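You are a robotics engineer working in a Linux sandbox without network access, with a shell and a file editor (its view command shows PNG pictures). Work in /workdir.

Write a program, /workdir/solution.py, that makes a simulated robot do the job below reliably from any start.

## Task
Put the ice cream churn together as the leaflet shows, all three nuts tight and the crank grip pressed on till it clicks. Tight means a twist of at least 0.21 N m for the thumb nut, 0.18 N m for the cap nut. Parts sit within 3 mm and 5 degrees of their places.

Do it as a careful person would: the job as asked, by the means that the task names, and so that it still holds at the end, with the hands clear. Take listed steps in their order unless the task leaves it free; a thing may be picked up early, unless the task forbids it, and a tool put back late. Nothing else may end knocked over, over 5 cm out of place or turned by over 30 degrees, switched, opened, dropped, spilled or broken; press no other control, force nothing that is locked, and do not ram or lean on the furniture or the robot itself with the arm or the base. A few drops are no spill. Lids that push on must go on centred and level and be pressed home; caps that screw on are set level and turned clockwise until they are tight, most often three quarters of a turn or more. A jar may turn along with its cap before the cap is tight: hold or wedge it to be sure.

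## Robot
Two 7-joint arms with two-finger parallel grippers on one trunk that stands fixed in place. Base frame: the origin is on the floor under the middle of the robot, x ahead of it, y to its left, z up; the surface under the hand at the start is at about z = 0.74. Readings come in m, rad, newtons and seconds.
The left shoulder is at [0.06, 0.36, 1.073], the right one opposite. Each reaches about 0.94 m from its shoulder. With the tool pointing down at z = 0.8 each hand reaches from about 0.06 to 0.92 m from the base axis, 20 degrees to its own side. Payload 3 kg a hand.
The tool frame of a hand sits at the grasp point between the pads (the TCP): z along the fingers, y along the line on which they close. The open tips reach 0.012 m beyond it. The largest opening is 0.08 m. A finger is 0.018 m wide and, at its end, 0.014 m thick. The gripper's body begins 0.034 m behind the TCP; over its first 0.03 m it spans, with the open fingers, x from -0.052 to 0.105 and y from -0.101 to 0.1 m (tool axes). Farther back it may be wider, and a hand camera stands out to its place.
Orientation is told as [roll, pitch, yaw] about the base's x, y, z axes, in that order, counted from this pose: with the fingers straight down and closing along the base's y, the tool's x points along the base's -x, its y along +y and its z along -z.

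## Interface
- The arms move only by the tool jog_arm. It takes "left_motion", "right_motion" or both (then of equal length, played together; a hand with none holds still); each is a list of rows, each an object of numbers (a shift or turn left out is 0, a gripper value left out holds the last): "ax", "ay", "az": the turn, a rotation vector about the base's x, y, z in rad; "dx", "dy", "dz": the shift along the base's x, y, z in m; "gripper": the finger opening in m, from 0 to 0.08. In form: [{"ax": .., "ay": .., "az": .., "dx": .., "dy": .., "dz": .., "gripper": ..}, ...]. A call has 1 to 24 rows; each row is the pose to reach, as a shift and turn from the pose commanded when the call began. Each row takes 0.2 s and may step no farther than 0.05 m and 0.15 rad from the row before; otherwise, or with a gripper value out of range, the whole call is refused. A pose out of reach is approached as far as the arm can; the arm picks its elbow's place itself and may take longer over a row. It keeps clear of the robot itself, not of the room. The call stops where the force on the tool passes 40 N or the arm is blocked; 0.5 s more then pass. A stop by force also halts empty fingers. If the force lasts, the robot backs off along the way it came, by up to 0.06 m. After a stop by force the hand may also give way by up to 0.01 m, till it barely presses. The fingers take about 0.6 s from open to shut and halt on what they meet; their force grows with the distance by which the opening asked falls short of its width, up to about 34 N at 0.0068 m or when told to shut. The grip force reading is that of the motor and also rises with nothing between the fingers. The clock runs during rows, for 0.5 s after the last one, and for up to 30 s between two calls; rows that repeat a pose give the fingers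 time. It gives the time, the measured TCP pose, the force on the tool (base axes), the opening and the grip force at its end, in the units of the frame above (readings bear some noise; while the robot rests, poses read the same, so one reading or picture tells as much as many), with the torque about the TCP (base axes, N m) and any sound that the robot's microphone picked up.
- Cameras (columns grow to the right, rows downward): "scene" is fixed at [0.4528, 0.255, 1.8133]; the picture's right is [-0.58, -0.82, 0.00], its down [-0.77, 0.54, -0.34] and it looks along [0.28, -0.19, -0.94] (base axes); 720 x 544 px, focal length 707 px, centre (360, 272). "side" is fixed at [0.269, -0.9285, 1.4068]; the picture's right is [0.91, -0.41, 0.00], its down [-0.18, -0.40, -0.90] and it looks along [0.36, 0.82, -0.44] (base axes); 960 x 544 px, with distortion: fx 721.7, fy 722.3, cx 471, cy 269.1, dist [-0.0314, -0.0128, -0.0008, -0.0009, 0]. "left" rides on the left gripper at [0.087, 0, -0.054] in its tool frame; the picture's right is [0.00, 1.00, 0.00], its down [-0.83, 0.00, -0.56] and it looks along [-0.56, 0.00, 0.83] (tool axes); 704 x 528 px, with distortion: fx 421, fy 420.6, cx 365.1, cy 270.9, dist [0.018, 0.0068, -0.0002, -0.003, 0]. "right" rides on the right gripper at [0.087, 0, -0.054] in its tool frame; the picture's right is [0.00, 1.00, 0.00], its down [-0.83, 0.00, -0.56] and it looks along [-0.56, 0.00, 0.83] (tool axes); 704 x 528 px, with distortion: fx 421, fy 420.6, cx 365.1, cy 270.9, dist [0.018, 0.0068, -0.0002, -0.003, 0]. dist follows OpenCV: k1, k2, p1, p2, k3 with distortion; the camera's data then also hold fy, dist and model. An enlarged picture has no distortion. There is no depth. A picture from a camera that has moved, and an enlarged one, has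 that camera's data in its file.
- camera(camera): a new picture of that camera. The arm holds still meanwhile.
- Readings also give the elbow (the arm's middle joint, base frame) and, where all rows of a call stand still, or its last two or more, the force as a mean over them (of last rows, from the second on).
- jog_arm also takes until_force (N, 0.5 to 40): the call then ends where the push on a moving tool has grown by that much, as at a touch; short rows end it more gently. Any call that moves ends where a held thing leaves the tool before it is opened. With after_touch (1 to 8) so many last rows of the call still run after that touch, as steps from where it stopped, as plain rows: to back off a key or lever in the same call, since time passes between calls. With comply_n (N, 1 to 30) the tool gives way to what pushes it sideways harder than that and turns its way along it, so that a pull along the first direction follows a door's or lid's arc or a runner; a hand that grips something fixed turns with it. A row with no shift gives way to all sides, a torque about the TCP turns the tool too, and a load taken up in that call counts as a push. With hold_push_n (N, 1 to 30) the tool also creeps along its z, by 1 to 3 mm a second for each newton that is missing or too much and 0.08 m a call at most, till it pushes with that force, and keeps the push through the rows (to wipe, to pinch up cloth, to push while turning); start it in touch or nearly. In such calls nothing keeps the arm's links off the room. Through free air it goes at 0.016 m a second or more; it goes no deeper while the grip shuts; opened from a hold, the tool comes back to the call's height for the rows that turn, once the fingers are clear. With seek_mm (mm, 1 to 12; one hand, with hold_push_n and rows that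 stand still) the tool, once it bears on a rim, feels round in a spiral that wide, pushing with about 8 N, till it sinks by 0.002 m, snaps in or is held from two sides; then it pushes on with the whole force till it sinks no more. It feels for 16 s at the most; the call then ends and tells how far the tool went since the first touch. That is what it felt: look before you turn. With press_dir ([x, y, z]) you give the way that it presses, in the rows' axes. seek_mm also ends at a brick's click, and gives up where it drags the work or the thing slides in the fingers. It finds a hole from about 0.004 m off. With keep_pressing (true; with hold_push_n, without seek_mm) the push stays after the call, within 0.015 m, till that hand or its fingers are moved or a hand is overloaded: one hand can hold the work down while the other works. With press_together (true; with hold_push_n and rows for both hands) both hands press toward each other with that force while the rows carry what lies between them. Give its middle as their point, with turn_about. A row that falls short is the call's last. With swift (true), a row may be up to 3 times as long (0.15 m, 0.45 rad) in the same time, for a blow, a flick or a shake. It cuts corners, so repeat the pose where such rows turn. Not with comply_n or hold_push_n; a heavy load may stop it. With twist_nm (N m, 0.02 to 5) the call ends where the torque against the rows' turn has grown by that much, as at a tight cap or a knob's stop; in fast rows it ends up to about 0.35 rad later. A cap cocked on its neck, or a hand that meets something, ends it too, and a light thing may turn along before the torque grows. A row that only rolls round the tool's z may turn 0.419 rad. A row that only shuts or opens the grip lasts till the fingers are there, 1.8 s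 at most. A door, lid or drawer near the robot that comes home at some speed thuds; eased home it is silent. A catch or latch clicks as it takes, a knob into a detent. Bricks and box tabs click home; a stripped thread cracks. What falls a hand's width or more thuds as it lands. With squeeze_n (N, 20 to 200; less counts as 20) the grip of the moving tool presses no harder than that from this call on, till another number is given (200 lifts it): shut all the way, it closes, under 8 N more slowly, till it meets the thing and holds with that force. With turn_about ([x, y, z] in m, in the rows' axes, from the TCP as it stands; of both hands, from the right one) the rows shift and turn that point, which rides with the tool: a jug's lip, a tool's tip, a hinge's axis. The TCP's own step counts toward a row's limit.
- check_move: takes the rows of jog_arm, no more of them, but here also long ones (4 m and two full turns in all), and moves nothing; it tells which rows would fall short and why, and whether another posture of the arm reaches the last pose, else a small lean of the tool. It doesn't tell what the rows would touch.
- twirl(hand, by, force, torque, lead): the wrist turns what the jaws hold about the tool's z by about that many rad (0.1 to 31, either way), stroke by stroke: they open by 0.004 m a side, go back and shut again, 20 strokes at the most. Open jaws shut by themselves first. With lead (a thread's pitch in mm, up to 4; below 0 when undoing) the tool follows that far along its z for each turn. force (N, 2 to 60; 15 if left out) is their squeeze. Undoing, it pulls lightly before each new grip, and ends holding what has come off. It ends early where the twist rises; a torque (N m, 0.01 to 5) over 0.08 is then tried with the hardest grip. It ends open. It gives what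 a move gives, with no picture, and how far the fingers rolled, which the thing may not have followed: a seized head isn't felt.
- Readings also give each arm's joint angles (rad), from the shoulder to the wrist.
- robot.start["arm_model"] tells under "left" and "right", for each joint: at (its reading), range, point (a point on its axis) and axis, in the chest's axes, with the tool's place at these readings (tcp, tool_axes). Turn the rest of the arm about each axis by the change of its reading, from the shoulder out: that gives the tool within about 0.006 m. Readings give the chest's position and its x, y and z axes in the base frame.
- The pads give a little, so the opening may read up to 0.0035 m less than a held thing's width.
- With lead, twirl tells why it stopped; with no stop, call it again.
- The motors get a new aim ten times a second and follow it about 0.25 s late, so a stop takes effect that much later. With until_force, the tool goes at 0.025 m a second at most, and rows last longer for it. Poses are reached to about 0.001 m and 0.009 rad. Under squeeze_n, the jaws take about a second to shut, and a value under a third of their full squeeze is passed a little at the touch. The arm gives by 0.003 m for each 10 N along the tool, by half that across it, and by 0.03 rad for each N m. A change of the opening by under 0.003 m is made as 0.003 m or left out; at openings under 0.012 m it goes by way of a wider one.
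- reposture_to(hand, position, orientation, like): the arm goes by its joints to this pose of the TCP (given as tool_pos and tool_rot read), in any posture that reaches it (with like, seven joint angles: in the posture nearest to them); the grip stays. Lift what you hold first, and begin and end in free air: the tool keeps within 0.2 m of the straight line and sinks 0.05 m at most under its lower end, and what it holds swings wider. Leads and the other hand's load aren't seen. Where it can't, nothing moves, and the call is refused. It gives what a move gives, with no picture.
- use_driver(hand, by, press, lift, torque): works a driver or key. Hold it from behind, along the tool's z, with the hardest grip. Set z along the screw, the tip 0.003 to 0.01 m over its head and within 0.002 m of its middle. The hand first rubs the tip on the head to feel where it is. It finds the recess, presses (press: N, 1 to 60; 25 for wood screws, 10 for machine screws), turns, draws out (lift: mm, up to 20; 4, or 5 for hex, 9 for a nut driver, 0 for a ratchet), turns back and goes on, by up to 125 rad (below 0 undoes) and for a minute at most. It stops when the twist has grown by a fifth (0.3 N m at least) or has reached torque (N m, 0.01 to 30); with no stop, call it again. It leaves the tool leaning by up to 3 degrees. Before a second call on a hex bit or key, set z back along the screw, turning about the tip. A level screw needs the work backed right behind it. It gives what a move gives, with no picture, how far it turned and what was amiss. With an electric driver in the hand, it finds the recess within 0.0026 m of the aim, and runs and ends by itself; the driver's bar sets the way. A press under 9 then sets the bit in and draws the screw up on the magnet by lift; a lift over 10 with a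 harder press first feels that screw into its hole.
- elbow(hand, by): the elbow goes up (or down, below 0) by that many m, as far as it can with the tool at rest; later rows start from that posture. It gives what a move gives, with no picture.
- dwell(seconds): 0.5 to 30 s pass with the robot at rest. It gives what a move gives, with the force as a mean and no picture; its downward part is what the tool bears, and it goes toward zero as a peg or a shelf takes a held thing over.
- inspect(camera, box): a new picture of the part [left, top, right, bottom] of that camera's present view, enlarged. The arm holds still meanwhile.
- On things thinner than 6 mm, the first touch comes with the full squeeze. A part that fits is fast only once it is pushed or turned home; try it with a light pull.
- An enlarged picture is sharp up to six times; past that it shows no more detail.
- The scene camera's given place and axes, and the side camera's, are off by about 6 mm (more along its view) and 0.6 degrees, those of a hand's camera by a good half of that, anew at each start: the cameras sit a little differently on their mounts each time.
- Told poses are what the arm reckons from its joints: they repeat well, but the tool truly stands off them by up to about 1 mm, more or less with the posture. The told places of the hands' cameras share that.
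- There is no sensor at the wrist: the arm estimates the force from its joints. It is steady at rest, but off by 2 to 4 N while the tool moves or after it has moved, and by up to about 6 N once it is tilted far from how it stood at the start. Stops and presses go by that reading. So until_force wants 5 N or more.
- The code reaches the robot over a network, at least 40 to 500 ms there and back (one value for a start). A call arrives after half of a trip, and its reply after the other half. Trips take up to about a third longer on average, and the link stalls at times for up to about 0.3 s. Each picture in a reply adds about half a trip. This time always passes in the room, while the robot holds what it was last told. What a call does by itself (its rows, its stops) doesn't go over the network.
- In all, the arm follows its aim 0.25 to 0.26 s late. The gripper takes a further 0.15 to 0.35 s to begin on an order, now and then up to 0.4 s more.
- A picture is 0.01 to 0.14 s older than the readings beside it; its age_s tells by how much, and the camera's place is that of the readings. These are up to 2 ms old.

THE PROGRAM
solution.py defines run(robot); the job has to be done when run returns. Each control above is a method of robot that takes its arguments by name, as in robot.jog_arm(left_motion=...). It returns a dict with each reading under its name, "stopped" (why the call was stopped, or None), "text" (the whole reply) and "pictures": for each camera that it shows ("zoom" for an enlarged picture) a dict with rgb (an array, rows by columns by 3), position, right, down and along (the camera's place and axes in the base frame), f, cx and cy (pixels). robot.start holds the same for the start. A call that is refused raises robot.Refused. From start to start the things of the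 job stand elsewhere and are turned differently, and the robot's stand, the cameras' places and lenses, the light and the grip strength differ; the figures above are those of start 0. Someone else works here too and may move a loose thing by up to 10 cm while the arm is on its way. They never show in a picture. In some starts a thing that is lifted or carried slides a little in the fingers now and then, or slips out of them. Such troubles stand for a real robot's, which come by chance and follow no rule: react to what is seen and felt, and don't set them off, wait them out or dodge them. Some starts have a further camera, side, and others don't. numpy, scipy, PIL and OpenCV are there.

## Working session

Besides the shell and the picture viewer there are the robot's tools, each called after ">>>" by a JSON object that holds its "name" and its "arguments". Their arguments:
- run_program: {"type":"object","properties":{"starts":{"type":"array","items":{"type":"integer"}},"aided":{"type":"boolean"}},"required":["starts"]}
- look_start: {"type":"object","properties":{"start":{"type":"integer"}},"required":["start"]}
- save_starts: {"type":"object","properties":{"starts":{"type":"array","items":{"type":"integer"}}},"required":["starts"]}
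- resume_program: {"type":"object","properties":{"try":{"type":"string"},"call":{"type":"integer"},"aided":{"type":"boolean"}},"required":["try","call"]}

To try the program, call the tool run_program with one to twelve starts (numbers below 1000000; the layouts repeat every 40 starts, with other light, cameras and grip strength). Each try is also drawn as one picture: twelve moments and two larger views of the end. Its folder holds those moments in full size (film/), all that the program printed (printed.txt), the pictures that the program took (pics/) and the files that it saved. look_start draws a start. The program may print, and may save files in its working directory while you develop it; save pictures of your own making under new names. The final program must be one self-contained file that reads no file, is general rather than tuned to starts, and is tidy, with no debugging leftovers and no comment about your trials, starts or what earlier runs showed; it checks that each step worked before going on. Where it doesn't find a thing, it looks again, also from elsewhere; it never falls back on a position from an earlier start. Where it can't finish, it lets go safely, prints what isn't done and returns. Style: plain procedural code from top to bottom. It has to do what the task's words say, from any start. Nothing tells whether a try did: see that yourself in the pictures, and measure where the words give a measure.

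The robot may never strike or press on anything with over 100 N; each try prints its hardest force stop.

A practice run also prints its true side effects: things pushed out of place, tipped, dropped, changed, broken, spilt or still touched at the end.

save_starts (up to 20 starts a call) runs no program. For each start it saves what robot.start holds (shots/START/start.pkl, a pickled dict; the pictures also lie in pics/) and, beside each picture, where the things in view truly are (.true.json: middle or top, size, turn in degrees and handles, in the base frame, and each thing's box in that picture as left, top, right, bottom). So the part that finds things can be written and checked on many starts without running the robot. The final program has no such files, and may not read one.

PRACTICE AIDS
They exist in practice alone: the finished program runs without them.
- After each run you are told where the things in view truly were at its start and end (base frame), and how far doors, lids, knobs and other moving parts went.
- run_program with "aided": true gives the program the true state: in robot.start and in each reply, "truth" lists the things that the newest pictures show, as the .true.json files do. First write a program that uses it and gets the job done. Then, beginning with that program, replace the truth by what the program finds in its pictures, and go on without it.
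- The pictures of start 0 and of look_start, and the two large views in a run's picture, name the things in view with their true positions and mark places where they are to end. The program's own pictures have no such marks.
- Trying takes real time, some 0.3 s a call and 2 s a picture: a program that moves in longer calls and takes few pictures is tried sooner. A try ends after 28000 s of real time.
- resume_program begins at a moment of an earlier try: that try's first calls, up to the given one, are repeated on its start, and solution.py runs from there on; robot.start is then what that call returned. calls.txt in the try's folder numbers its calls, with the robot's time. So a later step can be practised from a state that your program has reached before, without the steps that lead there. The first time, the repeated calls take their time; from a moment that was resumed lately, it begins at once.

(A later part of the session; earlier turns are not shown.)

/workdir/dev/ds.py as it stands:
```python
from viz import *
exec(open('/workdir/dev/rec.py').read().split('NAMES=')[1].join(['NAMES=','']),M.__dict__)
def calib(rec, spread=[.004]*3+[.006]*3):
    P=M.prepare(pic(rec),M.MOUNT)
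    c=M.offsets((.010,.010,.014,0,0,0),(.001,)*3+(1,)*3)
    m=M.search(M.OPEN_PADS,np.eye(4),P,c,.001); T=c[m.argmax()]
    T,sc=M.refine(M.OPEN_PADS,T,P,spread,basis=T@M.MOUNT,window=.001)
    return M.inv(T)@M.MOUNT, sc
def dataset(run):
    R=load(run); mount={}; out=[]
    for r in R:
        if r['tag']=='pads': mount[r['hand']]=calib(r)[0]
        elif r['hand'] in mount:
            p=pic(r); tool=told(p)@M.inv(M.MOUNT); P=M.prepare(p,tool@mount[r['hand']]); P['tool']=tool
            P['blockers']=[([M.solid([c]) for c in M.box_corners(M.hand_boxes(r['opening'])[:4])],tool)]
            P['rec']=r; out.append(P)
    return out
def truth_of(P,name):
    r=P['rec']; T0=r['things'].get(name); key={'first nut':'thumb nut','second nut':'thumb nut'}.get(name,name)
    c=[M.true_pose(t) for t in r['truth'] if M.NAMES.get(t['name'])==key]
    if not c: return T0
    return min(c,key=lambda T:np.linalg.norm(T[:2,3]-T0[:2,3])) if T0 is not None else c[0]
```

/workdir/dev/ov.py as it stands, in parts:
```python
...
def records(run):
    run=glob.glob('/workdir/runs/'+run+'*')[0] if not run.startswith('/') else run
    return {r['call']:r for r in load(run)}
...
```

```bash
cd /workdir; for s in 16 17 21; do echo "=== $s"; grep -E "Setback|FORCED|GAVE UP|EVENT|plan move|pick|NOT DONE|Not done|stop\]|churn " runs/026_start$s/printed.txt | cut -c1-200 | head -60; done
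```

```text
=== 16
14 t32 pick canister 0.0039 [678.8 331.6 740.0 y0.0 t0.0] hand=left cost=-0.0841 lean=0.0000 x=-0.0113  ERR(-0.2 0.6 -0.0)
37 t74 pick dasher 0.0135 [795.2 336.0 744.0 y100.6 t0.0] hand=left cost=-0.48 lean=0.0000 x=0.0000  ERR(-0.8 1.0 0.0) 0.6
62 t121 pick lid 0.0304 [772.6 512.8 740.0 y0.0 t0.0] hand=left cost=-0.34 lean=0.0000 x=0.0000  ERR(-1.4 -0.2 -0.0)
106 t192 pick bridge 0.0320 [706.7 -22.3 740.0 y179.9 t0.0] hand=left cost=0.71 lean=0.0000 x=0.0400  ERR(0.7 0.7 -0.0) -0.1
124 t222 plan move first nut 0.25 left [620.0 -80.0 740.0 y19.7 t0.0]  ERR(3.0 -4.0 0.0) 0.7
132 t235 pick first nut 0.0276 [617.1 -75.8 740.0 y19.6 t0.0] hand=left cost=-0.35 lean=0.0000 x=0.0000  ERR(0.1 0.2 0.0) 0.6
  FORCED first nut
Setback while trying to tighten the first thumb nut: the first nut slipped out of the fingers
  EVENT the first nut slipped out of the fingers left [608.3 -69.2 950.4 y139.7 t0.2] right [470.1 -419.7 1030.1 y-179.9 t0.0] tub [772.4 144.7 740.0 y-81.5 t0.0]
  EVENT truth first nut [0.599, -0.068, 0.747] yaw -76.0 tilt 0 [0.74, 0.755]
  EVENT truth first nut [0.697, -0.226, 0.747] yaw -93.0 tilt 0 [0.74, 0.755]
152 t273 plan move first nut 0.0825 right [600.0 -60.0 740.0 y14.3 t0.0]  ERR(1.0 8.0 0.0) 0.3
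162 t292 pick first nut 0.0276 [599.8 -67.5 740.0 y14.4 t0.0] hand=right cost=-0.50 lean=0.0000 x=0.0000  ERR(0.8 0.5 0.0) 0.4
170 t303 plan move first nut 0.0417 right [600.0 -60.0 740.0 y14.2 t0.0]  ERR(-1.0 1.0 -20.0) 0.2
179 t316 pick first nut 0.0276 [600.3 -60.0 740.0 y13.9 t0.0] hand=right cost=-0.50 lean=0.0000 x=0.0000  ERR(0.3 1.0 0.0) -0.1
187 t327 plan move first nut 0.0422 right [600.0 -60.0 740.0 y14.2 t0.0]  ERR(0.0 1.0 -21.0) 0.2
196 t341 pick first nut 0.0276 [600.5 -59.8 740.0 y14.2 t0.0] hand=right cost=-0.50 lean=0.0000 x=0.0000  ERR(0.5 1.2 0.0) 0.2
204 t352 plan move first nut 0.0434 right [600.0 -60.0 740.0 y13.9 t0.0]  ERR(0.0 1.0 -20.0) -1.1
212 t364 pick first nut 0.0276 [601.0 -60.1 740.0 y14.1 t0.0] hand=right cost=-0.50 lean=0.0000 x=0.0000  ERR(1.0 0.9 0.0) 0.1
220 t374 plan move first nut 0.0415 right [600.0 -60.0 740.0 y13.9 t0.0]  ERR(-1.0 1.0 -19.0) -0.1
229 t388 pick first nut 0.0276 [600.6 -59.6 740.0 y14.1 t0.0] hand=right cost=-0.50 lean=0.0000 x=0.0000  ERR(0.6 1.4 0.0) 0.1
237 t399 plan move first nut 0.0416 right [600.0 -60.0 740.0 y14.2 t0.0]  ERR(0.0 1.0 -20.0) 0.2
246 t412 pick first nut 0.0276 [600.4 -60.5 740.0 y14.0 t0.0] hand=right cost=-0.50 lean=0.0000 x=0.0000  ERR(0.4 0.5 0.0) 0.0
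254 t423 plan move first nut 0.0422 right [600.0 -60.0 740.0 y14.3 t0.0]  ERR(0.0 1.0 -20.0) 0.3
263 t436 pick first nut 0.0276 [600.4 -59.7 740.0 y14.3 t0.0] hand=right cost=-0.50 lean=0.0000 x=0.0000  ERR(0.4 1.3 0.0) 0.3
271 t447 plan move first nut 0.0444 right [600.0 -60.0 740.0 y14.2 t0.0]  ERR(0.0 0.0 -19.0) 0.2
280 t460 pick first nut 0.0276 [601.1 -60.1 740.0 y14.4 t0.0] hand=right cost=-0.50 lean=0.0000 x=0.0000  ERR(0.1 0.9 0.0) 0.4
288 t471 plan move first nut 0.0415 right [600.0 -60.0 740.0 y14.0 t0.0]  ERR(0.0 1.0 -20.0) 0.0
296 t484 pick first nut 0.0276 [600.5 -60.7 740.0 y14.0 t0.0] hand=right cost=-0.50 lean=0.0000 x=0.0000  ERR(0.5 1.3 0.0) -0.0
304 t495 plan move first nut 0.0419 right [600.0 -60.0 740.0 y14.1 t0.0]  ERR(0.0 0.0 -20.0) 1.1
310 t506 pick first nut 0.0276 [600.2 -60.2 740.0 y13.6 t0.0] hand=right cost=-0.50 lean=0.0000 x=0.0000  ERR(0.2 0.8 0.0) -0.4
Setback while trying to tighten the first thumb nut: the first nut could not be brought within reach
331 t547 plan move first nut 0.0477 right [600.0 -60.0 740.0 y14.2 t0.0]  ERR(0.0 1.0 0.0) 0.2
341 t568 pick first nut 0.0276 [600.5 -60.2 740.0 y14.2 t0.0] hand=right cost=-0.50 lean=0.0000 x=0.0000  ERR(0.5 0.8 0.0) 0.2
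349 t579 plan move first nut 0.0414 right [600.0 -60.0 740.0 y13.9 t0.0]  ERR(-1.0 1.0 -19.0) -1.1
358 t592 pick first nut 0.0276 [601.0 -60.2 740.0 y13.9 t0.0] hand=right cost=-0.50 lean=0.0000 x=0.0000  ERR(1.0 0.8 0.0) -0.1
366 t603 plan move first nut 0.0440 right [600.0 -60.0 740.0 y13.8 t0.0]  ERR(0.0 2.0 -19.0) -0.2
375 t616 pick first nut 0.0276 [600.4 -60.9 740.0 y14.0 t0.0] hand=right cost=-0.50 lean=0.0000 x=0.0000  ERR(0.4 1.1 0.0) 0.0
383 t627 plan move first nut 0.0454 right [600.0 -60.0 740.0 y13.8 t0.0]  ERR(0.0 0.0 -20.0) -0.2
392 t640 pick first nut 0.0276 [601.1 -59.1 740.0 y13.9 t0.0] hand=right cost=-0.50 lean=0.0000 x=0.0000  ERR(0.1 0.9 0.0) -0.1
400 t651 plan move first nut 0.0440 right [600.0 -60.0 740.0 y13.8 t0.0]  ERR(0.0 1.0 -19.0) -0.2
409 t664 pick first nut 0.0276 [600.7 -60.6 740.0 y14.1 t0.0] hand=right cost=-0.50 lean=0.0000 x=0.0000  ERR(0.7 1.4 0.0) 0.1
417 t675 plan move first nut 0.0423 right [600.0 -60.0 740.0 y14.0 t0.0]  ERR(0.0 2.0 -19.0) 1.0
426 t688 pick first nut 0.0276 [600.8 -59.6 740.0 y13.7 t0.0] hand=right cost=-0.50 lean=0.0000 x=0.0000  ERR(0.8 1.4 0.0) -0.3
434 t699 plan move first nut 0.0416 right [600.0 -60.0 740.0 y14.0 t0.0]  ERR(0.0 2.0 -20.0) 0.0
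443 t712 pick first nut 0.0276 [600.7 -61.2 740.0 y14.3 t0.0] hand=right cost=-0.50 lean=0.0000 x=0.0000  ERR(0.7 0.8 0.0) 0.3
451 t724 plan move first nut 0.0425 right [600.0 -60.0 740.0 y13.8 t0.0]  ERR(0.0 1.0 -20.0) -0.2
457 t734 pick first nut 0.0276 [600.1 -60.8 740.0 y14.4 t0.0] hand=right cost=-0.50 lean=0.0000 x=0.0000  ERR(0.1 1.2 0.0) 0.4
465 t745 plan move first nut 0.0426 right [600.0 -60.0 740.0 y13.9 t0.0]  ERR(0.0 1.0 -20.0) -0.1
474 t758 pick first nut 0.0276 [600.2 -60.2 740.0 y13.1 t0.0] hand=right cost=-0.50 lean=0.0000 x=0.0000  ERR(0.2 0.8 0.0) 0.1
482 t770 plan move first nut 0.0433 right [600.0 -60.0 740.0 y13.9 t0.0]  ERR(0.0 1.0 -19.0) -0.1
491 t782 pick first nut 0.0276 [600.4 -60.6 740.0 y13.9 t0.0] hand=right cost=-0.50 lean=0.0000 x=0.0000  ERR(0.4 1.4 0.0) -0.1
Setback while trying to tighten the first thumb nut: the first nut could not be brought within reach
512 t822 plan move first nut 0.0562 right [600.0 -60.0 740.0 y12.7 t0.0]  ERR(0.0 1.0 0.0) -1.3
521 t841 pick first nut 0.0276 [600.9 -59.9 740.0 y14.5 t0.0] hand=right cost=-0.50 lean=0.0000 x=0.0000  ERR(0.9 1.1 0.0) 0.5
529 t852 plan move first nut 0.0484 right [600.0 -60.0 740.0 y12.7 t0.0]  ERR(0.0 2.0 -21.0) -0.3
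537 t864 pick first nut 0.0276 [600.6 -59.6 740.0 y71.9 t0.0] hand=right cost=-0.34 lean=0.0000 x=0.0000  ERR(0.6 1.4 0.0) -0.1
545 t877 plan move first nut 0.0488 right [600.0 -60.0 740.0 y12.9 t0.0]  ERR(0.0 1.0 -20.0) -0.1
552 t889 pick first nut 0.0276 [600.3 -60.1 740.0 y12.7 t0.0] hand=right cost=-0.29 lean=0.0000 x=0.0000  ERR(1.3 0.9 0.0) -0.3
560 t900 plan move first nut 0.0510 right [600.0 -60.0 740.0 y12.7 t0.0]  ERR(1.0 1.0 -20.0) -0.3
=== 17
20 t52 pick canister 0.0041 [619.5 320.7 740.0 y-0.0 t0.0] hand=left cost=-0.32 lean=0.0000 x=0.0000  ERR(-0.5 -1.3 -0.0)
49 t112 pick dasher 0.0136 [779.8 341.6 744.0 y70.6 t0.0] hand=left cost=-0.42 lean=0.0000 x=0.0000  ERR(-0.2 -0.4 0.0) -0.4
  [stop] 51 stopped in row 16 (left hand): the held thing left the tool; the commanded pose is now the measured one
Setback while trying to seat the dasher: the dasher slipped out of the fingers
  EVENT the dasher slipped out of the fingers left [750.4 141.2 1076.1 y120.1 t0.4] right [470.3 -419.2 1030.2 y-179.9 t0.0] tub [750.1 141.0 740.0 y-89.8 t0.0]
  EVENT truth dasher [0.752, 0.156, 0.878] yaw -79.0 tilt 44 [0.796, 0.96]
65 t252 plan move dasher inf None None 
Setback while trying to seat the dasher: neither hand can get at the dasher
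79 t387 plan move dasher inf None None 
Setback while trying to seat the dasher: neither hand can get at the dasher
93 t520 plan move dasher inf None None 
Setback while trying to seat the dasher: neither hand can get at the dasher
107 t650 plan move dasher inf None None 
Setback while trying to seat the dasher: neither hand can get at the dasher
121 t780 plan move dasher inf None None 
Setback while trying to seat the dasher: neither hand can get at the dasher
Not done: seat the dasher; press on the lid; lay on the bridge; tighten the first thumb nut; tighten the second thumb nut; put on the crank; tighten the cap nut; fetch the grip
=== 21
14 t30 pick tub 0.0110 [785.1 141.4 740.0 y-80.1 t0.0] hand=left cost=0.80 lean=0.0000 x=-0.0208  ERR(0.1 -3.6 0.0) -2.1
30 t56 pick canister 0.0038 [607.8 312.3 740.0 y0.0 t0.0] hand=left cost=-0.30 lean=0.0000 x=0.0113  ERR(1.8 0.3 0.0)
57 t101 pick dasher 0.0137 [855.7 356.5 744.0 y93.4 t0.0] hand=left cost=-0.0352 lean=0.15 x=0.0000  ERR(1.7 -0.5 -0.0) 0.4
85 t148 pick lid 0.0308 [708.7 508.4 740.0 y0.0 t0.0] hand=left cost=-0.38 lean=0.0000 x=0.0000  ERR(1.7 0.4 0.0)
  [stop] 87 stopped in row 14 (left hand): the held thing left the tool; the commanded pose is now the measured one
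Setback while trying to press on the lid: the lid slipped out of the fingers
  EVENT the lid slipped out of the fingers left [744.6 275.3 957.6 y145.1 t0.4] right [470.5 -420.1 1030.0 y-179.9 t0.1] tub [764.0 153.0 740.0 y-83.7 t0.0]
  EVENT truth lid [0.821, 0.277, 0.753] yaw 157.0 tilt 0 [0.74, 0.765]
```

```bash
cd /workdir; sed -n '/460 t854/,$p' runs/026_start12/printed.txt | cut -c1-220 | head -30; grep -n "450 t830" -B8 -A12 runs/026_start12/printed.txt | cut -c1-220; tail -5 runs/026_start12/calls.txt | cut -c1-400
```

```text
460 t854 pick grip 0.0000 [700.9 -180.5 751.3 y110.1 t87.0] hand=right cost=1.08 lean=0.32 x=0.0000  ERR(-21.1 -7.5 18.3)
  [text] 462 right hand out of reach, approached as far as the arm can: row 1 (row 1: joint 4 at its end (1 is at the shoulder); short by 0.008 m and 0.035 rad)
Setback while trying to fetch the grip: the fingers did not get hold of the grip
462 t856 == fetch the grip 
  [text] 465 right hand out of reach, approached as far as the arm can: row 1 (row 1: joint 4 at its end (1 is at the shoulder); short by 0.022 m and 0.0 rad)
  [text] 466 right hand out of reach, approached as far as the arm can: row 1 (row 1: joint 4 at its end (1 is at the shoulder); short by 0.012 m and 0.105 rad)
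Setback while trying to fetch the grip: the right arm did not get where it was sent (out of reach)
466 t861 == fetch the grip 
  [text] 469 right hand out of reach, approached as far as the arm can: row 5 (row 5: joint 4 at its end (1 is at the shoulder); short by 0.014 m and 0.122 rad)
  [text] 470 right hand out of reach, approached as far as the arm can: row 1 (row 1: joint 4 at its end (1 is at the shoulder); short by 0.012 m and 0.105 rad)
Setback while trying to fetch the grip: the right arm did not get where it was sent (out of reach)
470 t866 == fetch the grip 
  GAVE UP grip
  [text] 471 right hand out of reach, approached as far as the arm can: row 1 (row 1: joint 4 at its end (1 is at the shoulder); short by 0.012 m and 0.105 rad)
  [text] 472 right hand out of reach, approached as far as the arm can: row 1 (row 1: joint 4 at its end (1 is at the shoulder); short by 0.012 m and 0.105 rad)
Setback while clearing the hands: the right arm did not get where it was sent (out of reach)
  [text] 473 right hand out of reach, approached as far as the arm can: row 1 (row 1: joint 4 at its end (1 is at the shoulder); short by 0.012 m and 0.105 rad)
  [text] 474 right hand out of reach, approached as far as the arm can: row 1 (row 1: joint 4 at its end (1 is at the shoulder); short by 0.012 m and 0.105 rad)
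Setback while clearing the hands: the right arm did not get where it was sent (out of reach)
The churn is put together.
                                                                                                                                                                                                                            
END 8 seated
                                                                                                                                                                                                                            
191-431 t793 pick grip 0.0246 [699.3 -185.7 740.0 y0.0 t0.0] hand=right cost=-0.28 lean=0.0000 x=0.0000  ERR(0.3 -0.7 -0.0)
192-  FORCED grip
193-Setback while trying to fetch the grip: the grip slipped out of the fingers
194-  EVENT the grip slipped out of the fingers left [469.7 419.7 1029.7 y-179.9 t0.2] right [699.1 -185.4 949.8 y-179.9 t0.2] tub [735.1 161.4 740.0 y-86.7 t0.0]
195-437 t802 == fetch the grip 
196-  EVENT truth grip [0.722, -0.173, 0.752] yaw -73.0 tilt 87 [0.733, 0.771]
197-442 t812 find grip 0.74 [697.3 -176.2 751.3 y111.9 t87.0] all=0.32 0.74  ERR(-24.7 -3.2 18.3)
198-446 t822 close grip 0.90 [700.0 -180.9 751.3 y110.1 t87.0] off=(2.7 -4.6 -0.0) all=0.90 0.33 0.90  ERR(-22.0 -7.9 18.3)
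199:450 t830 close tub 0.50 [735.2 161.8 740.0 y-86.7 t0.0] off=(0.1 0.3 -0.0) all=0.50  ERR(-0.8 1.8 0.0) 0.3
200:450 t830 plan move grip 2.49 right [700.0 -180.0 740.0 y30.1 t0.0]  ERR(-22.0 -7.0 7.0)
201-455 t844 close grip 0.92 [700.9 -180.6 751.3 y110.2 t87.0] off=(1.0 0.2 -0.0) all=0.92 0.92  ERR(-21.1 -7.6 18.3)
202-455 t844 plan move grip inf None None 
203-455 t844 plan move grip 1.49 right [698.5 -177.5 741.0 y30.2 t5.7]  ERR(-23.5 -4.5 8.0)
204-458 t850 close grip 0.91 [700.9 -180.5 751.3 y110.1 t87.0] off=(-0.0 0.1 -0.0) all=0.91 0.91  ERR(-21.1 -7.5 18.3)
205-  [text] 459 right hand out of reach, approached as far as the arm can: row 1 (row 1: joint 4 at its end (1 is at the shoulder); short by 0.005 m and 0.035 rad)
206-  [text] 460 right hand out of reach, approached as far as the arm can: row 3 (row 3: joint 4 at its end (1 is at the shoulder); short by 0.005 m and 0.0 rad)
207-460 t854 pick grip 0.0000 [700.9 -180.5 751.3 y110.1 t87.0] hand=right cost=1.08 lean=0.32 x=0.0000  ERR(-21.1 -7.5 18.3)
208-  [text] 462 right hand out of reach, approached as far as the arm can: row 1 (row 1: joint 4 at its end (1 is at the shoulder); short by 0.008 m and 0.035 rad)
209-Setback while trying to fetch the grip: the fingers did not get hold of the grip
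210-462 t856 == fetch the grip 
211-  [text] 465 right hand out of reach, approached as far as the arm can: row 1 (row 1: joint 4 at its end (1 is at the shoulder); short by 0.022 m and 0.0 rad)
212-  [text] 466 right hand out of reach, approached as far as the arm can: row 1 (row 1: joint 4 at its end (1 is at the shoulder); short by 0.012 m and 0.105 rad)
470 865.5 s jog_arm
471 866.3 s jog_arm
472 867.2 s jog_arm
473 868.0 s jog_arm
474 869.0 s jog_arm
```

```bash
cd /workdir; grep -nE "tub" runs/026_start16/printed.txt | cut -c1-170 | head -20; echo; sed -n '/400 t809/,/545 t1048/p' runs/026_start13/printed.txt | cut -c1-170 | head -40; echo; sed -n '/49 t112/,/79 t387/p' runs/026_start17/printed.txt | cut -c1-190; ls runs/026_start13/pics | sed -n 1,400p | tr '\n' ' ' | sed 's/[0-9]*_zoom.json//g' | cut -c1-1500
```

```text
1:0 t0 == place the tub 
3:5 t7 find tub 0.62 [769.7 143.9 740.0 y98.9 t0.0] all=0.62  ERR(-2.3 -0.1 -0.0) -0.1
13:8 t18 close tub 0.53 [771.8 145.5 740.0 y-81.8 t0.0] off=(2.1 1.5 0.0) all=0.53  ERR(-0.2 1.5 0.0) -0.8
16:8 t18 plan tub tub 0.0000 [771.8 145.5 740.0 y-81.8 t0.0] shift=(0.0 0.0 0.0)  ERR(-0.2 1.5 0.0) -0.8
22:19 t39 track tub 0.61 [772.2 144.5 740.0 y-81.1 t0.0] off=(0.4 -0.9 0.0)  ERR(0.2 0.5 0.0) -0.1
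26:31 t65 close tub 0.54 [772.5 143.3 740.0 y-81.0 t0.0] off=(0.6 -2.1 0.0) all=0.54  ERR(0.5 -0.7 0.0) -0.0
32:41 t81 track tub 0.61 [773.0 145.3 740.0 y-81.8 t0.0] off=(0.5 2.0 0.0)  ERR(1.0 1.3 0.0) -0.8
36:53 t106 close tub 0.55 [772.6 143.4 740.0 y-81.0 t0.0] off=(0.1 0.1 0.0) all=0.55  ERR(0.6 -0.6 0.0) -0.0
41:67 t128 track tub 0.60 [772.5 145.2 740.0 y-81.9 t0.0] off=(-0.1 1.7 0.0)  ERR(0.5 1.2 0.0) -0.9
49:97 t179 close tub 0.55 [772.4 143.4 740.0 y-81.0 t0.0] off=(-0.2 -0.0 0.0) all=0.55  ERR(0.4 -0.6 0.0) 0.0
56:110 t199 track tub 0.56 [772.0 145.8 740.0 y-81.8 t0.0] off=(-0.3 2.3 -0.0)  ERR(0.0 1.8 0.0) -0.8
60:124 t222 close tub 0.50 [772.4 144.7 740.0 y-81.5 t0.0] off=(-0.0 1.3 0.0) all=0.50  ERR(0.4 0.7 0.0) -0.5
68:  EVENT the first nut slipped out of the fingers left [608.3 -69.2 950.4 y139.7 t0.2] right [470.1 -419.7 1030.1 y-179.9 t0.0] tub [772.4 144.7 740.0 y-81.5 t0.0]
79:152 t273 close tub 0.54 [772.2 145.3 740.0 y-81.9 t0.0] off=(-0.2 0.6 0.0) all=0.54  ERR(0.2 1.3 0.0) -0.9
129:331 t547 close tub 0.55 [772.3 143.4 740.0 y-81.0 t0.0] off=(0.1 -1.9 0.0) all=0.55  ERR(0.3 -0.6 0.0) -0.0
179:512 t822 close tub 0.54 [772.4 143.3 740.0 y-81.0 t0.0] off=(0.1 -0.1 0.0) all=0.54  ERR(0.4 -0.7 0.0) 0.0
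226:683 t1078 close tub 0.52 [771.4 144.4 740.0 y-81.9 t0.0] off=(-1.0 1.2 -0.0) all=0.52  ERR(-0.6 0.4 0.0) -0.9
234:  EVENT the second nut slipped out of the fingers left [470.4 419.3 1030.4 y179.8 t0.2] right [698.0 -224.1 949.9 y-122.5 t0.1] tub [771.4 144.4 740.0 y-81.9 t0.0]
243:712 t1135 close tub 0.50 [771.7 143.9 740.0 y-81.8 t0.0] off=(0.3 -0.5 0.0) all=0.50  ERR(-0.3 -0.1 0.0) -0.8
252:735 t1170 close tub 0.51 [771.5 144.6 740.0 y-81.1 t0.0] off=(-0.2 0.6 -0.0) all=0.51  ERR(-1.5 0.6 0.0) 0.9

400 t809 pick cap nut 0.0264 [586.8 5.7 752.5 y28.1 t90.0] hand=right cost=0.47 lean=0.45 x=-0.0000  ERR(-4.2 8.7 12.5) -28.9
403 t814 held cap nut 0.76 [619.0 3.7 766.3 y28.9 t11.8] off=(1.7 -0.1 -2.7) turn=(-3.0 -5.2 -2.0)  ERR(-0.0 1.7 6.3) 0.9
413 t836 close cap nut 0.70 [618.1 2.4 740.0 y28.1 t0.0] off=(-2.2 2.3 0.0) all=0.70 0.70 0.47  ERR(0.1 -1.6 0.0) 1.1
419 t847 pick cap nut 0.0264 [618.1 2.4 740.0 y28.1 t0.0] hand=left cost=-0.44 lean=0.0000 x=0.0000  ERR(0.1 -1.6 0.0) 1.1
422 t853 held cap nut 0.67 [764.2 173.6 931.7 y62.7 t0.5] off=(0.3 -0.1 -0.8) turn=(-5.9 7.3 0.0)  ERR(1.2 -2.4 1.7) 0.7
423 t853 track bridge 0.67 [764.3 175.8 876.0 y93.4 t0.0] off=(-0.6 -0.5 -0.0)  ERR(0.3 2.8 0.0) -0.6
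424 t853 shaft dasher 0.85 [763.5 173.2 757.9 y93.7 t0.1] off=(-1.8 0.2 -0.0)  ERR(-0.5 0.2 -0.1) -16.3
431 t866 slide cap nut [763.6 173.2 912.1 y62.5 t0.1] short=0.0051 force=(0.6 0.1 -0.2)  ERR(0.6 -2.8 -17.9) 0.5
435 t873 slide cap nut [764.0 174.0 912.1 y63.0 t0.1] short=0.0051 force=(-0.3 0.0 0.4)  ERR(1.0 -2.0 -17.9) 1.0
441 t881 slide cap nut [763.1 174.3 912.0 y63.0 t0.2] short=0.0050 force=(-0.6 -0.1 0.3)  ERR(0.1 -1.7 -18.0) 1.0
445 t888 slide cap nut [762.6 173.3 912.1 y62.7 t0.3] short=0.0051 force=(-0.7 -1.1 -0.3)  ERR(-0.4 -2.7 -17.9) 0.7
451 t896 slide cap nut [762.8 172.4 912.1 y62.8 t0.2] short=0.0051 force=(-0.7 -0.9 2.7)  ERR(-0.2 -3.6 -17.9) 0.8
457 t905 slide cap nut [764.0 172.3 912.3 y62.8 t0.2] short=0.0053 force=(-0.5 1.2 0.8)  ERR(1.0 -3.7 -17.7) 0.8
463 t914 slide cap nut [765.1 174.5 912.1 y62.8 t0.3] short=0.0051 force=(-0.8 -0.2 0.8)  ERR(2.1 -1.5 -17.9) 0.8
469 t922 slide cap nut [764.6 175.1 912.1 y63.1 t0.1] short=0.0051 force=(0.3 0.1 1.0)  ERR(1.6 -0.9 -17.9) 1.1
475 t930 slide cap nut [763.5 176.1 912.1 y63.1 t0.2] short=0.0051 force=(0.1 -1.0 -0.6)  ERR(0.5 0.1 -17.9) 1.1
481 t940 slide cap nut [762.2 174.4 912.1 y62.9 t0.1] short=0.0051 force=(-0.1 -0.6 0.4)  ERR(-0.8 -1.6 -17.9) 0.9
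487 t949 slide cap nut [761.5 173.4 912.2 y62.9 t0.2] short=0.0052 force=(0.9 -0.4 1.0)  ERR(-1.5 -2.6 -17.8) 0.9
493 t958 slide cap nut [761.5 172.6 912.0 y62.9 t0.1] short=0.0050 force=(1.1 -0.7 1.0)  ERR(-1.5 -3.4 -18.0) 0.9
499 t966 slide cap nut [762.7 171.4 912.0 y62.9 t0.1] short=0.0050 force=(0.5 -0.5 0.5)  ERR(-0.3 -4.6 -18.0) 0.9
504 t974 slide cap nut [763.6 171.2 912.1 y62.9 t0.2] short=0.0051 force=(0.5 0.3 -1.0)  ERR(0.6 -4.8 -17.9) 0.9
508 t981 slide cap nut [765.0 172.0 912.1 y63.0 t0.2] short=0.0051 force=(-0.1 -1.0 0.4)  ERR(2.0 -4.0 -17.9) 1.0
512 t987 slide cap nut [765.7 172.9 912.0 y63.0 t0.1] short=0.0050 force=(-0.3 -0.6 0.8)  ERR(2.7 -3.1 -18.0) 1.0
518 t996 slide cap nut [765.6 174.7 912.0 y63.0 t0.1] short=0.0050 force=(-0.3 -0.2 -0.2)  ERR(2.6 -1.3 -18.0) 1.0
Setback while trying to tighten the cap nut: the cap nut does not go to its place
520 t998 == tighten the cap nut 
522 t1003 held cap nut 0.69 [617.4 3.0 760.0 y28.0 t0.8] off=(0.4 0.0 -0.3) turn=(2.3 9.1 0.0)  ERR(-0.6 -2.0 2.0) 1.0
530 t1018 crank crank 0.83 [763.3 172.2 890.2 y-161.3 t9.4]  ERR(2.7 0.8 11.2) -0.3
530 t1018 turn 3.12 
532 t1022 find cap nut 0.83 [618.5 2.6 740.0 y28.4 t0.0] all=0.83 0.52  ERR(0.5 -1.4 -0.0) 1.4
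535 t1027 close cap nut 0.79 [619.6 4.2 740.0 y27.2 t0.0] off=(1.1 1.6 0.0) all=0.79 0.79 0.51  ERR(1.6 0.2 0.0) 0.2
538 t1032 close tub 0.59 [764.4 173.6 740.0 y-86.3 t0.0] off=(-0.2 0.2 0.0) all=0.59  ERR(0.4 0.6 0.0) -0.3
541 t1038 close cap nut 0.72 [618.0 1.5 740.0 y26.6 t0.0] off=(-1.7 -2.8 0.0) all=0.72 0.71 0.46  ERR(-0.0 -2.5 0.0) -0.4
545 t1048 pick cap nut 0.0264 [618.0 1.5 740.0 y26.6 t0.0] hand=left cost=-0.43 lean=0.0000 x=0.0000  ERR(-0.0 -2.5 0.0) -0.4

49 t112 pick dasher 0.0136 [779.8 341.6 744.0 y70.6 t0.0] hand=left cost=-0.42 lean=0.0000 x=0.0000  ERR(-0.2 -0.4 0.0) -0.4
  [stop] 51 stopped in row 16 (left hand): the held thing left the tool; the commanded pose is now the measured one
  [text] 51 heard: thud
Setback while trying to seat the dasher: the dasher slipped out of the fingers
  EVENT the dasher slipped out of the fingers left [750.4 141.2 1076.1 y120.1 t0.4] right [470.3 -419.2 1030.2 y-179.9 t0.0] tub [750.1 141.0 740.0 y-89.8 t0.0]
51 t118 == seat the dasher 
  EVENT truth dasher [0.752, 0.156, 0.878] yaw -79.0 tilt 44 [0.796, 0.96]
53 t122 find dasher 0.48 [921.0 19.0 744.0 y162.3 t0.0] all=0.48 0.27 0.25 0.20  ERR(169.0 -137.0 -52.0) 61.3
56 t151 close dasher 0.38 [926.0 17.0 744.0 y161.0 t0.0] off=(5.1 -2.0 -0.0) all=0.38 0.35  ERR(174.0 -139.0 -52.0) 60.0
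56 t151 find dasher 0.44 [955.5 11.6 744.0 y174.5 t0.0] all=0.44 0.32 0.25 0.25  ERR(203.5 -144.4 -52.0) 73.5
56 t151 find dasher 0.46 [908.6 22.9 744.0 y162.0 t0.0] all=0.46 0.27 0.25 0.20  ERR(156.6 -133.1 -52.0) 61.0
59 t191 close dasher 0.37 [919.5 19.4 744.0 y162.2 t0.0] off=(10.9 -3.5 0.0) all=0.37 0.28  ERR(167.5 -136.6 -52.0) 61.2
59 t191 find dasher 0.48 [942.9 14.6 744.0 y163.9 t0.0] all=0.48 0.33 0.23 0.25  ERR(190.9 -141.4 -52.0) 62.9
62 t220 close dasher 0.31 [935.7 14.9 744.0 y173.8 t0.0] off=(-7.2 0.3 0.0) all=0.31 0.30  ERR(183.7 -141.1 -52.0) 72.8
62 t220 find dasher 0.44 [988.4 4.4 744.0 y164.2 t0.0] all=0.44 0.32 0.25 0.26  ERR(236.4 -151.6 -52.0) 63.2
65 t252 close tub 0.65 [749.9 141.0 740.0 y-89.8 t0.0] off=(-0.2 0.0 0.0) all=0.65  ERR(-1.1 -2.0 0.0) 0.2
65 t252   near dasher 0.42 [983.7 -1.4 744.0 y159.2 t0.0]  ERR(231.7 -157.4 -52.0) 58.2
65 t252 plan move dasher inf None None 
Setback while trying to seat the dasher: neither hand can get at the dasher
65 t252 == seat the dasher 
67 t257 find dasher 0.49 [920.6 19.4 744.0 y162.5 t0.0] all=0.49 0.27 0.26 0.23  ERR(168.6 -136.6 -52.0) 61.5
70 t287 close dasher 0.39 [920.9 23.6 744.0 y169.3 t0.0] off=(0.3 4.2 -0.0) all=0.37 0.39  ERR(168.9 -132.4 -52.0) 68.3
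70 t287 find dasher 0.47 [964.2 9.7 744.0 y164.0 t0.0] all=0.47 0.32 0.26 0.26  ERR(212.2 -146.3 -52.0) 63.0
73 t318 close dasher 0.32 [993.2 4.7 744.0 y164.3 t0.0] off=(29.0 -5.1 0.0) all=0.31 0.32  ERR(241.2 -151.3 -52.0) 63.3
73 t318 find dasher 0.45 [984.4 6.4 744.0 y166.3 t0.0] all=0.45 0.33 0.25 0.26  ERR(232.4 -149.6 -52.0) 65.3
76 t348 close dasher 0.37 [993.7 4.7 744.0 y165.0 t0.0] off=(9.3 -1.7 0.0) all=0.37  ERR(241.7 -151.3 -52.0) 64.0
76 t348 find dasher 0.41 [945.5 14.4 744.0 y163.9 t0.0] all=0.41 0.32 0.23 0.25  ERR(193.5 -141.6 -52.0) 62.9
76 t348 find dasher 0.47 [909.0 23.2 744.0 y162.7 t0.0] all=0.47 0.27 0.26 0.23  ERR(157.0 -132.8 -52.0) 61.7
79 t387 close tub 0.67 [749.8 141.2 740.0 y-89.8 t0.0] off=(-0.1 0.2 0.0) all=0.67  ERR(-1.2 -1.8 0.0) 0.2
000_left.json 000_left.png 000_right.json 000_right.png 000_scene.json 000_scene.png 000_side.json 000_side.png  003_zoom.png  006_zoom.png  009_zoom.png  010_zoom.png  013_zoom.png  014_zoom.png  025_zoom.png  026_zoom.png  029_zoom.png  030_zoom.png  043_zoom.png  044_zoom.png  056_zoom.png  059_zoom.png  060_zoom.png  062_zoom.png  063_zoom.png  075_zoom.png  076_zoom.png  091_zoom.png  094_zoom.png  095_zoom.png  097_zoom.png  098_zoom.png  110_zoom.png  111_zoom.png  112_zoom.png  143_zoom.png  145_zoom.png  146_zoom.png  150_zoom.png  151_zoom.png  160_zoom.png  161_zoom.png  174_zoom.png  176_zoom.png  177_zoom.png  179_zoom.png  180_zoom.png  198_zoom.png  201_zoom.png  204_zoom.png  205_zoom.png  208_zoom.png  209_zoom.png  213_zoom.png  214_zoom.png  216_zoom.png  217_zoom.png  228_zoom.png  235_zoom.png  237_zoom.png  239_zoom.png  240_zoom.png  250_zoom.png  251_zoom.png  252_zoom.png  263_zoom.png  264_zoom.png  267_zoom.png  268_zoom.png  285_zoom.png  288_zoom.png  289_zoom.png  292_zoom.png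  294_zoom.png  296_zoom.png  297_zoom.png  307_zoom.png  308_zoom.png  309_zoom.png  321_zoom.png  322_zoom.png  326_zoom.png  327_zoom.png  345_zoom.png  348_zoom.png  349_zoom.png  352_zoom.png  353_zoom.png  358_zoom.png  359_zoom.png  368_zoom.png  378_zoom.png  379_zoom.png  389_zoom.png  390_zoom.png  391_zoom.png  400_zoom.png  403_zoom.png  405_zoom.png  406_zoom.png  410_zoom.png  411_zoom.png  427_zoom.png  431_zoom.png  434_zoom.png  435_zoom.png  438_zoom.png  4
```

```bash
cd /workdir; cat dev/ov.py
```

```text
"""dev/ov.py run cols width call...: overlays of the noted poses on the pictures of these calls"""
import sys; sys.path.insert(0,'/workdir/dev')
from ds import *
def picture(r):
    p=pic(r); tool=told(p)@M.inv(M.MOUNT); P=M.prepare(p,tool@r['mount']); P['tool']=tool; P['rec']=r
    P['blockers']=[([M.solid([c]) for c in M.box_corners(M.hand_boxes(r['opening'])[:4])],tool)]
    M.things.clear(); M.things.update(r['things'])
    for h,(n,G) in r['held'].items():
        if h==r['hand']: M.things[n]=tool@G
    return P
def records(run):
    run=glob.glob('/workdir/runs/'+run+'*')[0] if not run.startswith('/') else run
    return {r['call']:r for r in load(run)}
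if __name__=='__main__':
    ims=[];tags=[]
    for a in sys.argv[3:]:
        if 'start' in a: R=records(a); run=a; continue
        r=R[int(a)]; P=picture(r); items=[]; tag=run[4:]+':'+a
        for n,k in r.get('notes',[]):
            T=[v for v in n if isinstance(v,np.ndarray) and v.shape==(4,4)]
            if T and n[0] in ('held','track','close','confirm','crank','shaft','stud'):
                items.append((M.SHAFT if n[0]=='shaft' else M.STUD if n[0]=='stud' else M.SHAPES[n[1]],T[0])); tag+=' %s %s %.2f'%n[:3]; name=n[1]
        if items: P=M.seen_past(P,name,*(['tub'] if 'stud' in tag else []))
        ims.append(draw(P,items)); tags.append(tag)
    sheet(ims,int(sys.argv[1]),int(sys.argv[2]),tags=tags)
```

```bash
cd /workdir; python3 dev/ov.py 3 480 026_start13 389 390 403 413 422 026_start17 53; ls runs/026_start17/film | head -20
```

```text
00_0s.png
01_27s.png
02_50s.png
03_84s.png
04_100s.png
05_122s.png
06_219s.png
07_318s.png
08_423s.png
09_553s.png
10_655s.png
11_786s.pngTraceback (most recent call last):
  File "/workdir/dev/ov.py", line 18, in <module>
    r=R[int(a)]; P=picture(r); items=[]; tag=run[4:]+':'+a
      ~^^^^^^^^
KeyError: 390
```

View /workdir/pics/m.png

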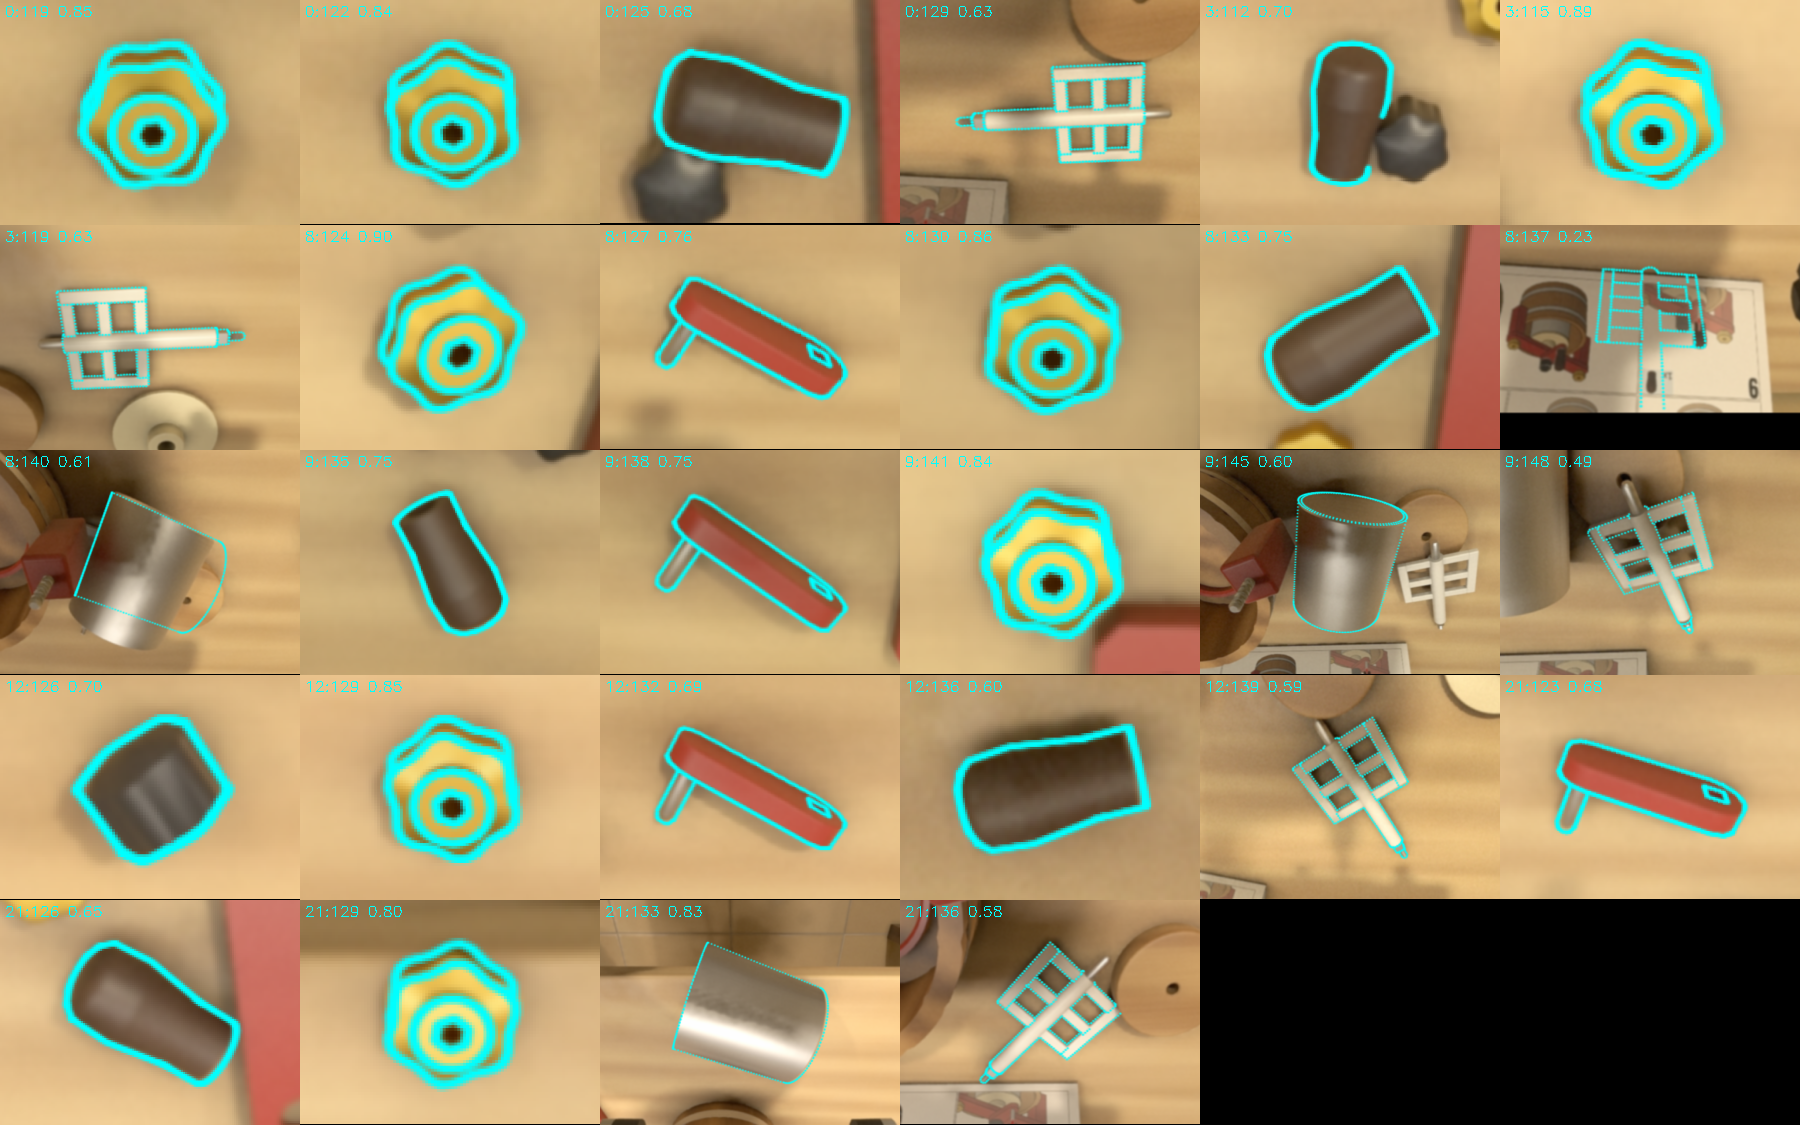

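```bash
cd /workdir; python3 dev/ov.py 3 480 026_start13 400 403 413 422 424 026_start17 53 65 || python3 - <<'E'
import sys; sys.path.insert(0,'dev')
from ov import *
print([k for k in records('026_start13') if 380<k<430]); print([k for k in records('026_start17') if 45<k<70])
E
```

```text
[381, 384, 385, 388, 389, 393, 394, 403, 412, 413, 422, 423, 424]
[53, 55, 56, 58, 59, 61, 62, 64, 65, 67, 69]Traceback (most recent call last):
  File "/workdir/dev/ov.py", line 18, in <module>
    r=R[int(a)]; P=picture(r); items=[]; tag=run[4:]+':'+a
      ~^^^^^^^^
KeyError: 400
```

```bash
cd /workdir; python3 dev/ov.py 3 520 026_start13 394 403 413 422 424 026_start17 53 65; python3 - <<'E'
from PIL import Image
a=Image.open('/workdir/pics/m.png'); b=Image.open('/workdir/runs/026_start17/film/06_219s.png'); print(a.size,b.size)
b.thumbnail((1040,390)); a.paste(b,(520,a.size[1]-390)); a.save('/workdir/pics/m.png')
E
```

```text
(1560, 1161) (640, 400)
```

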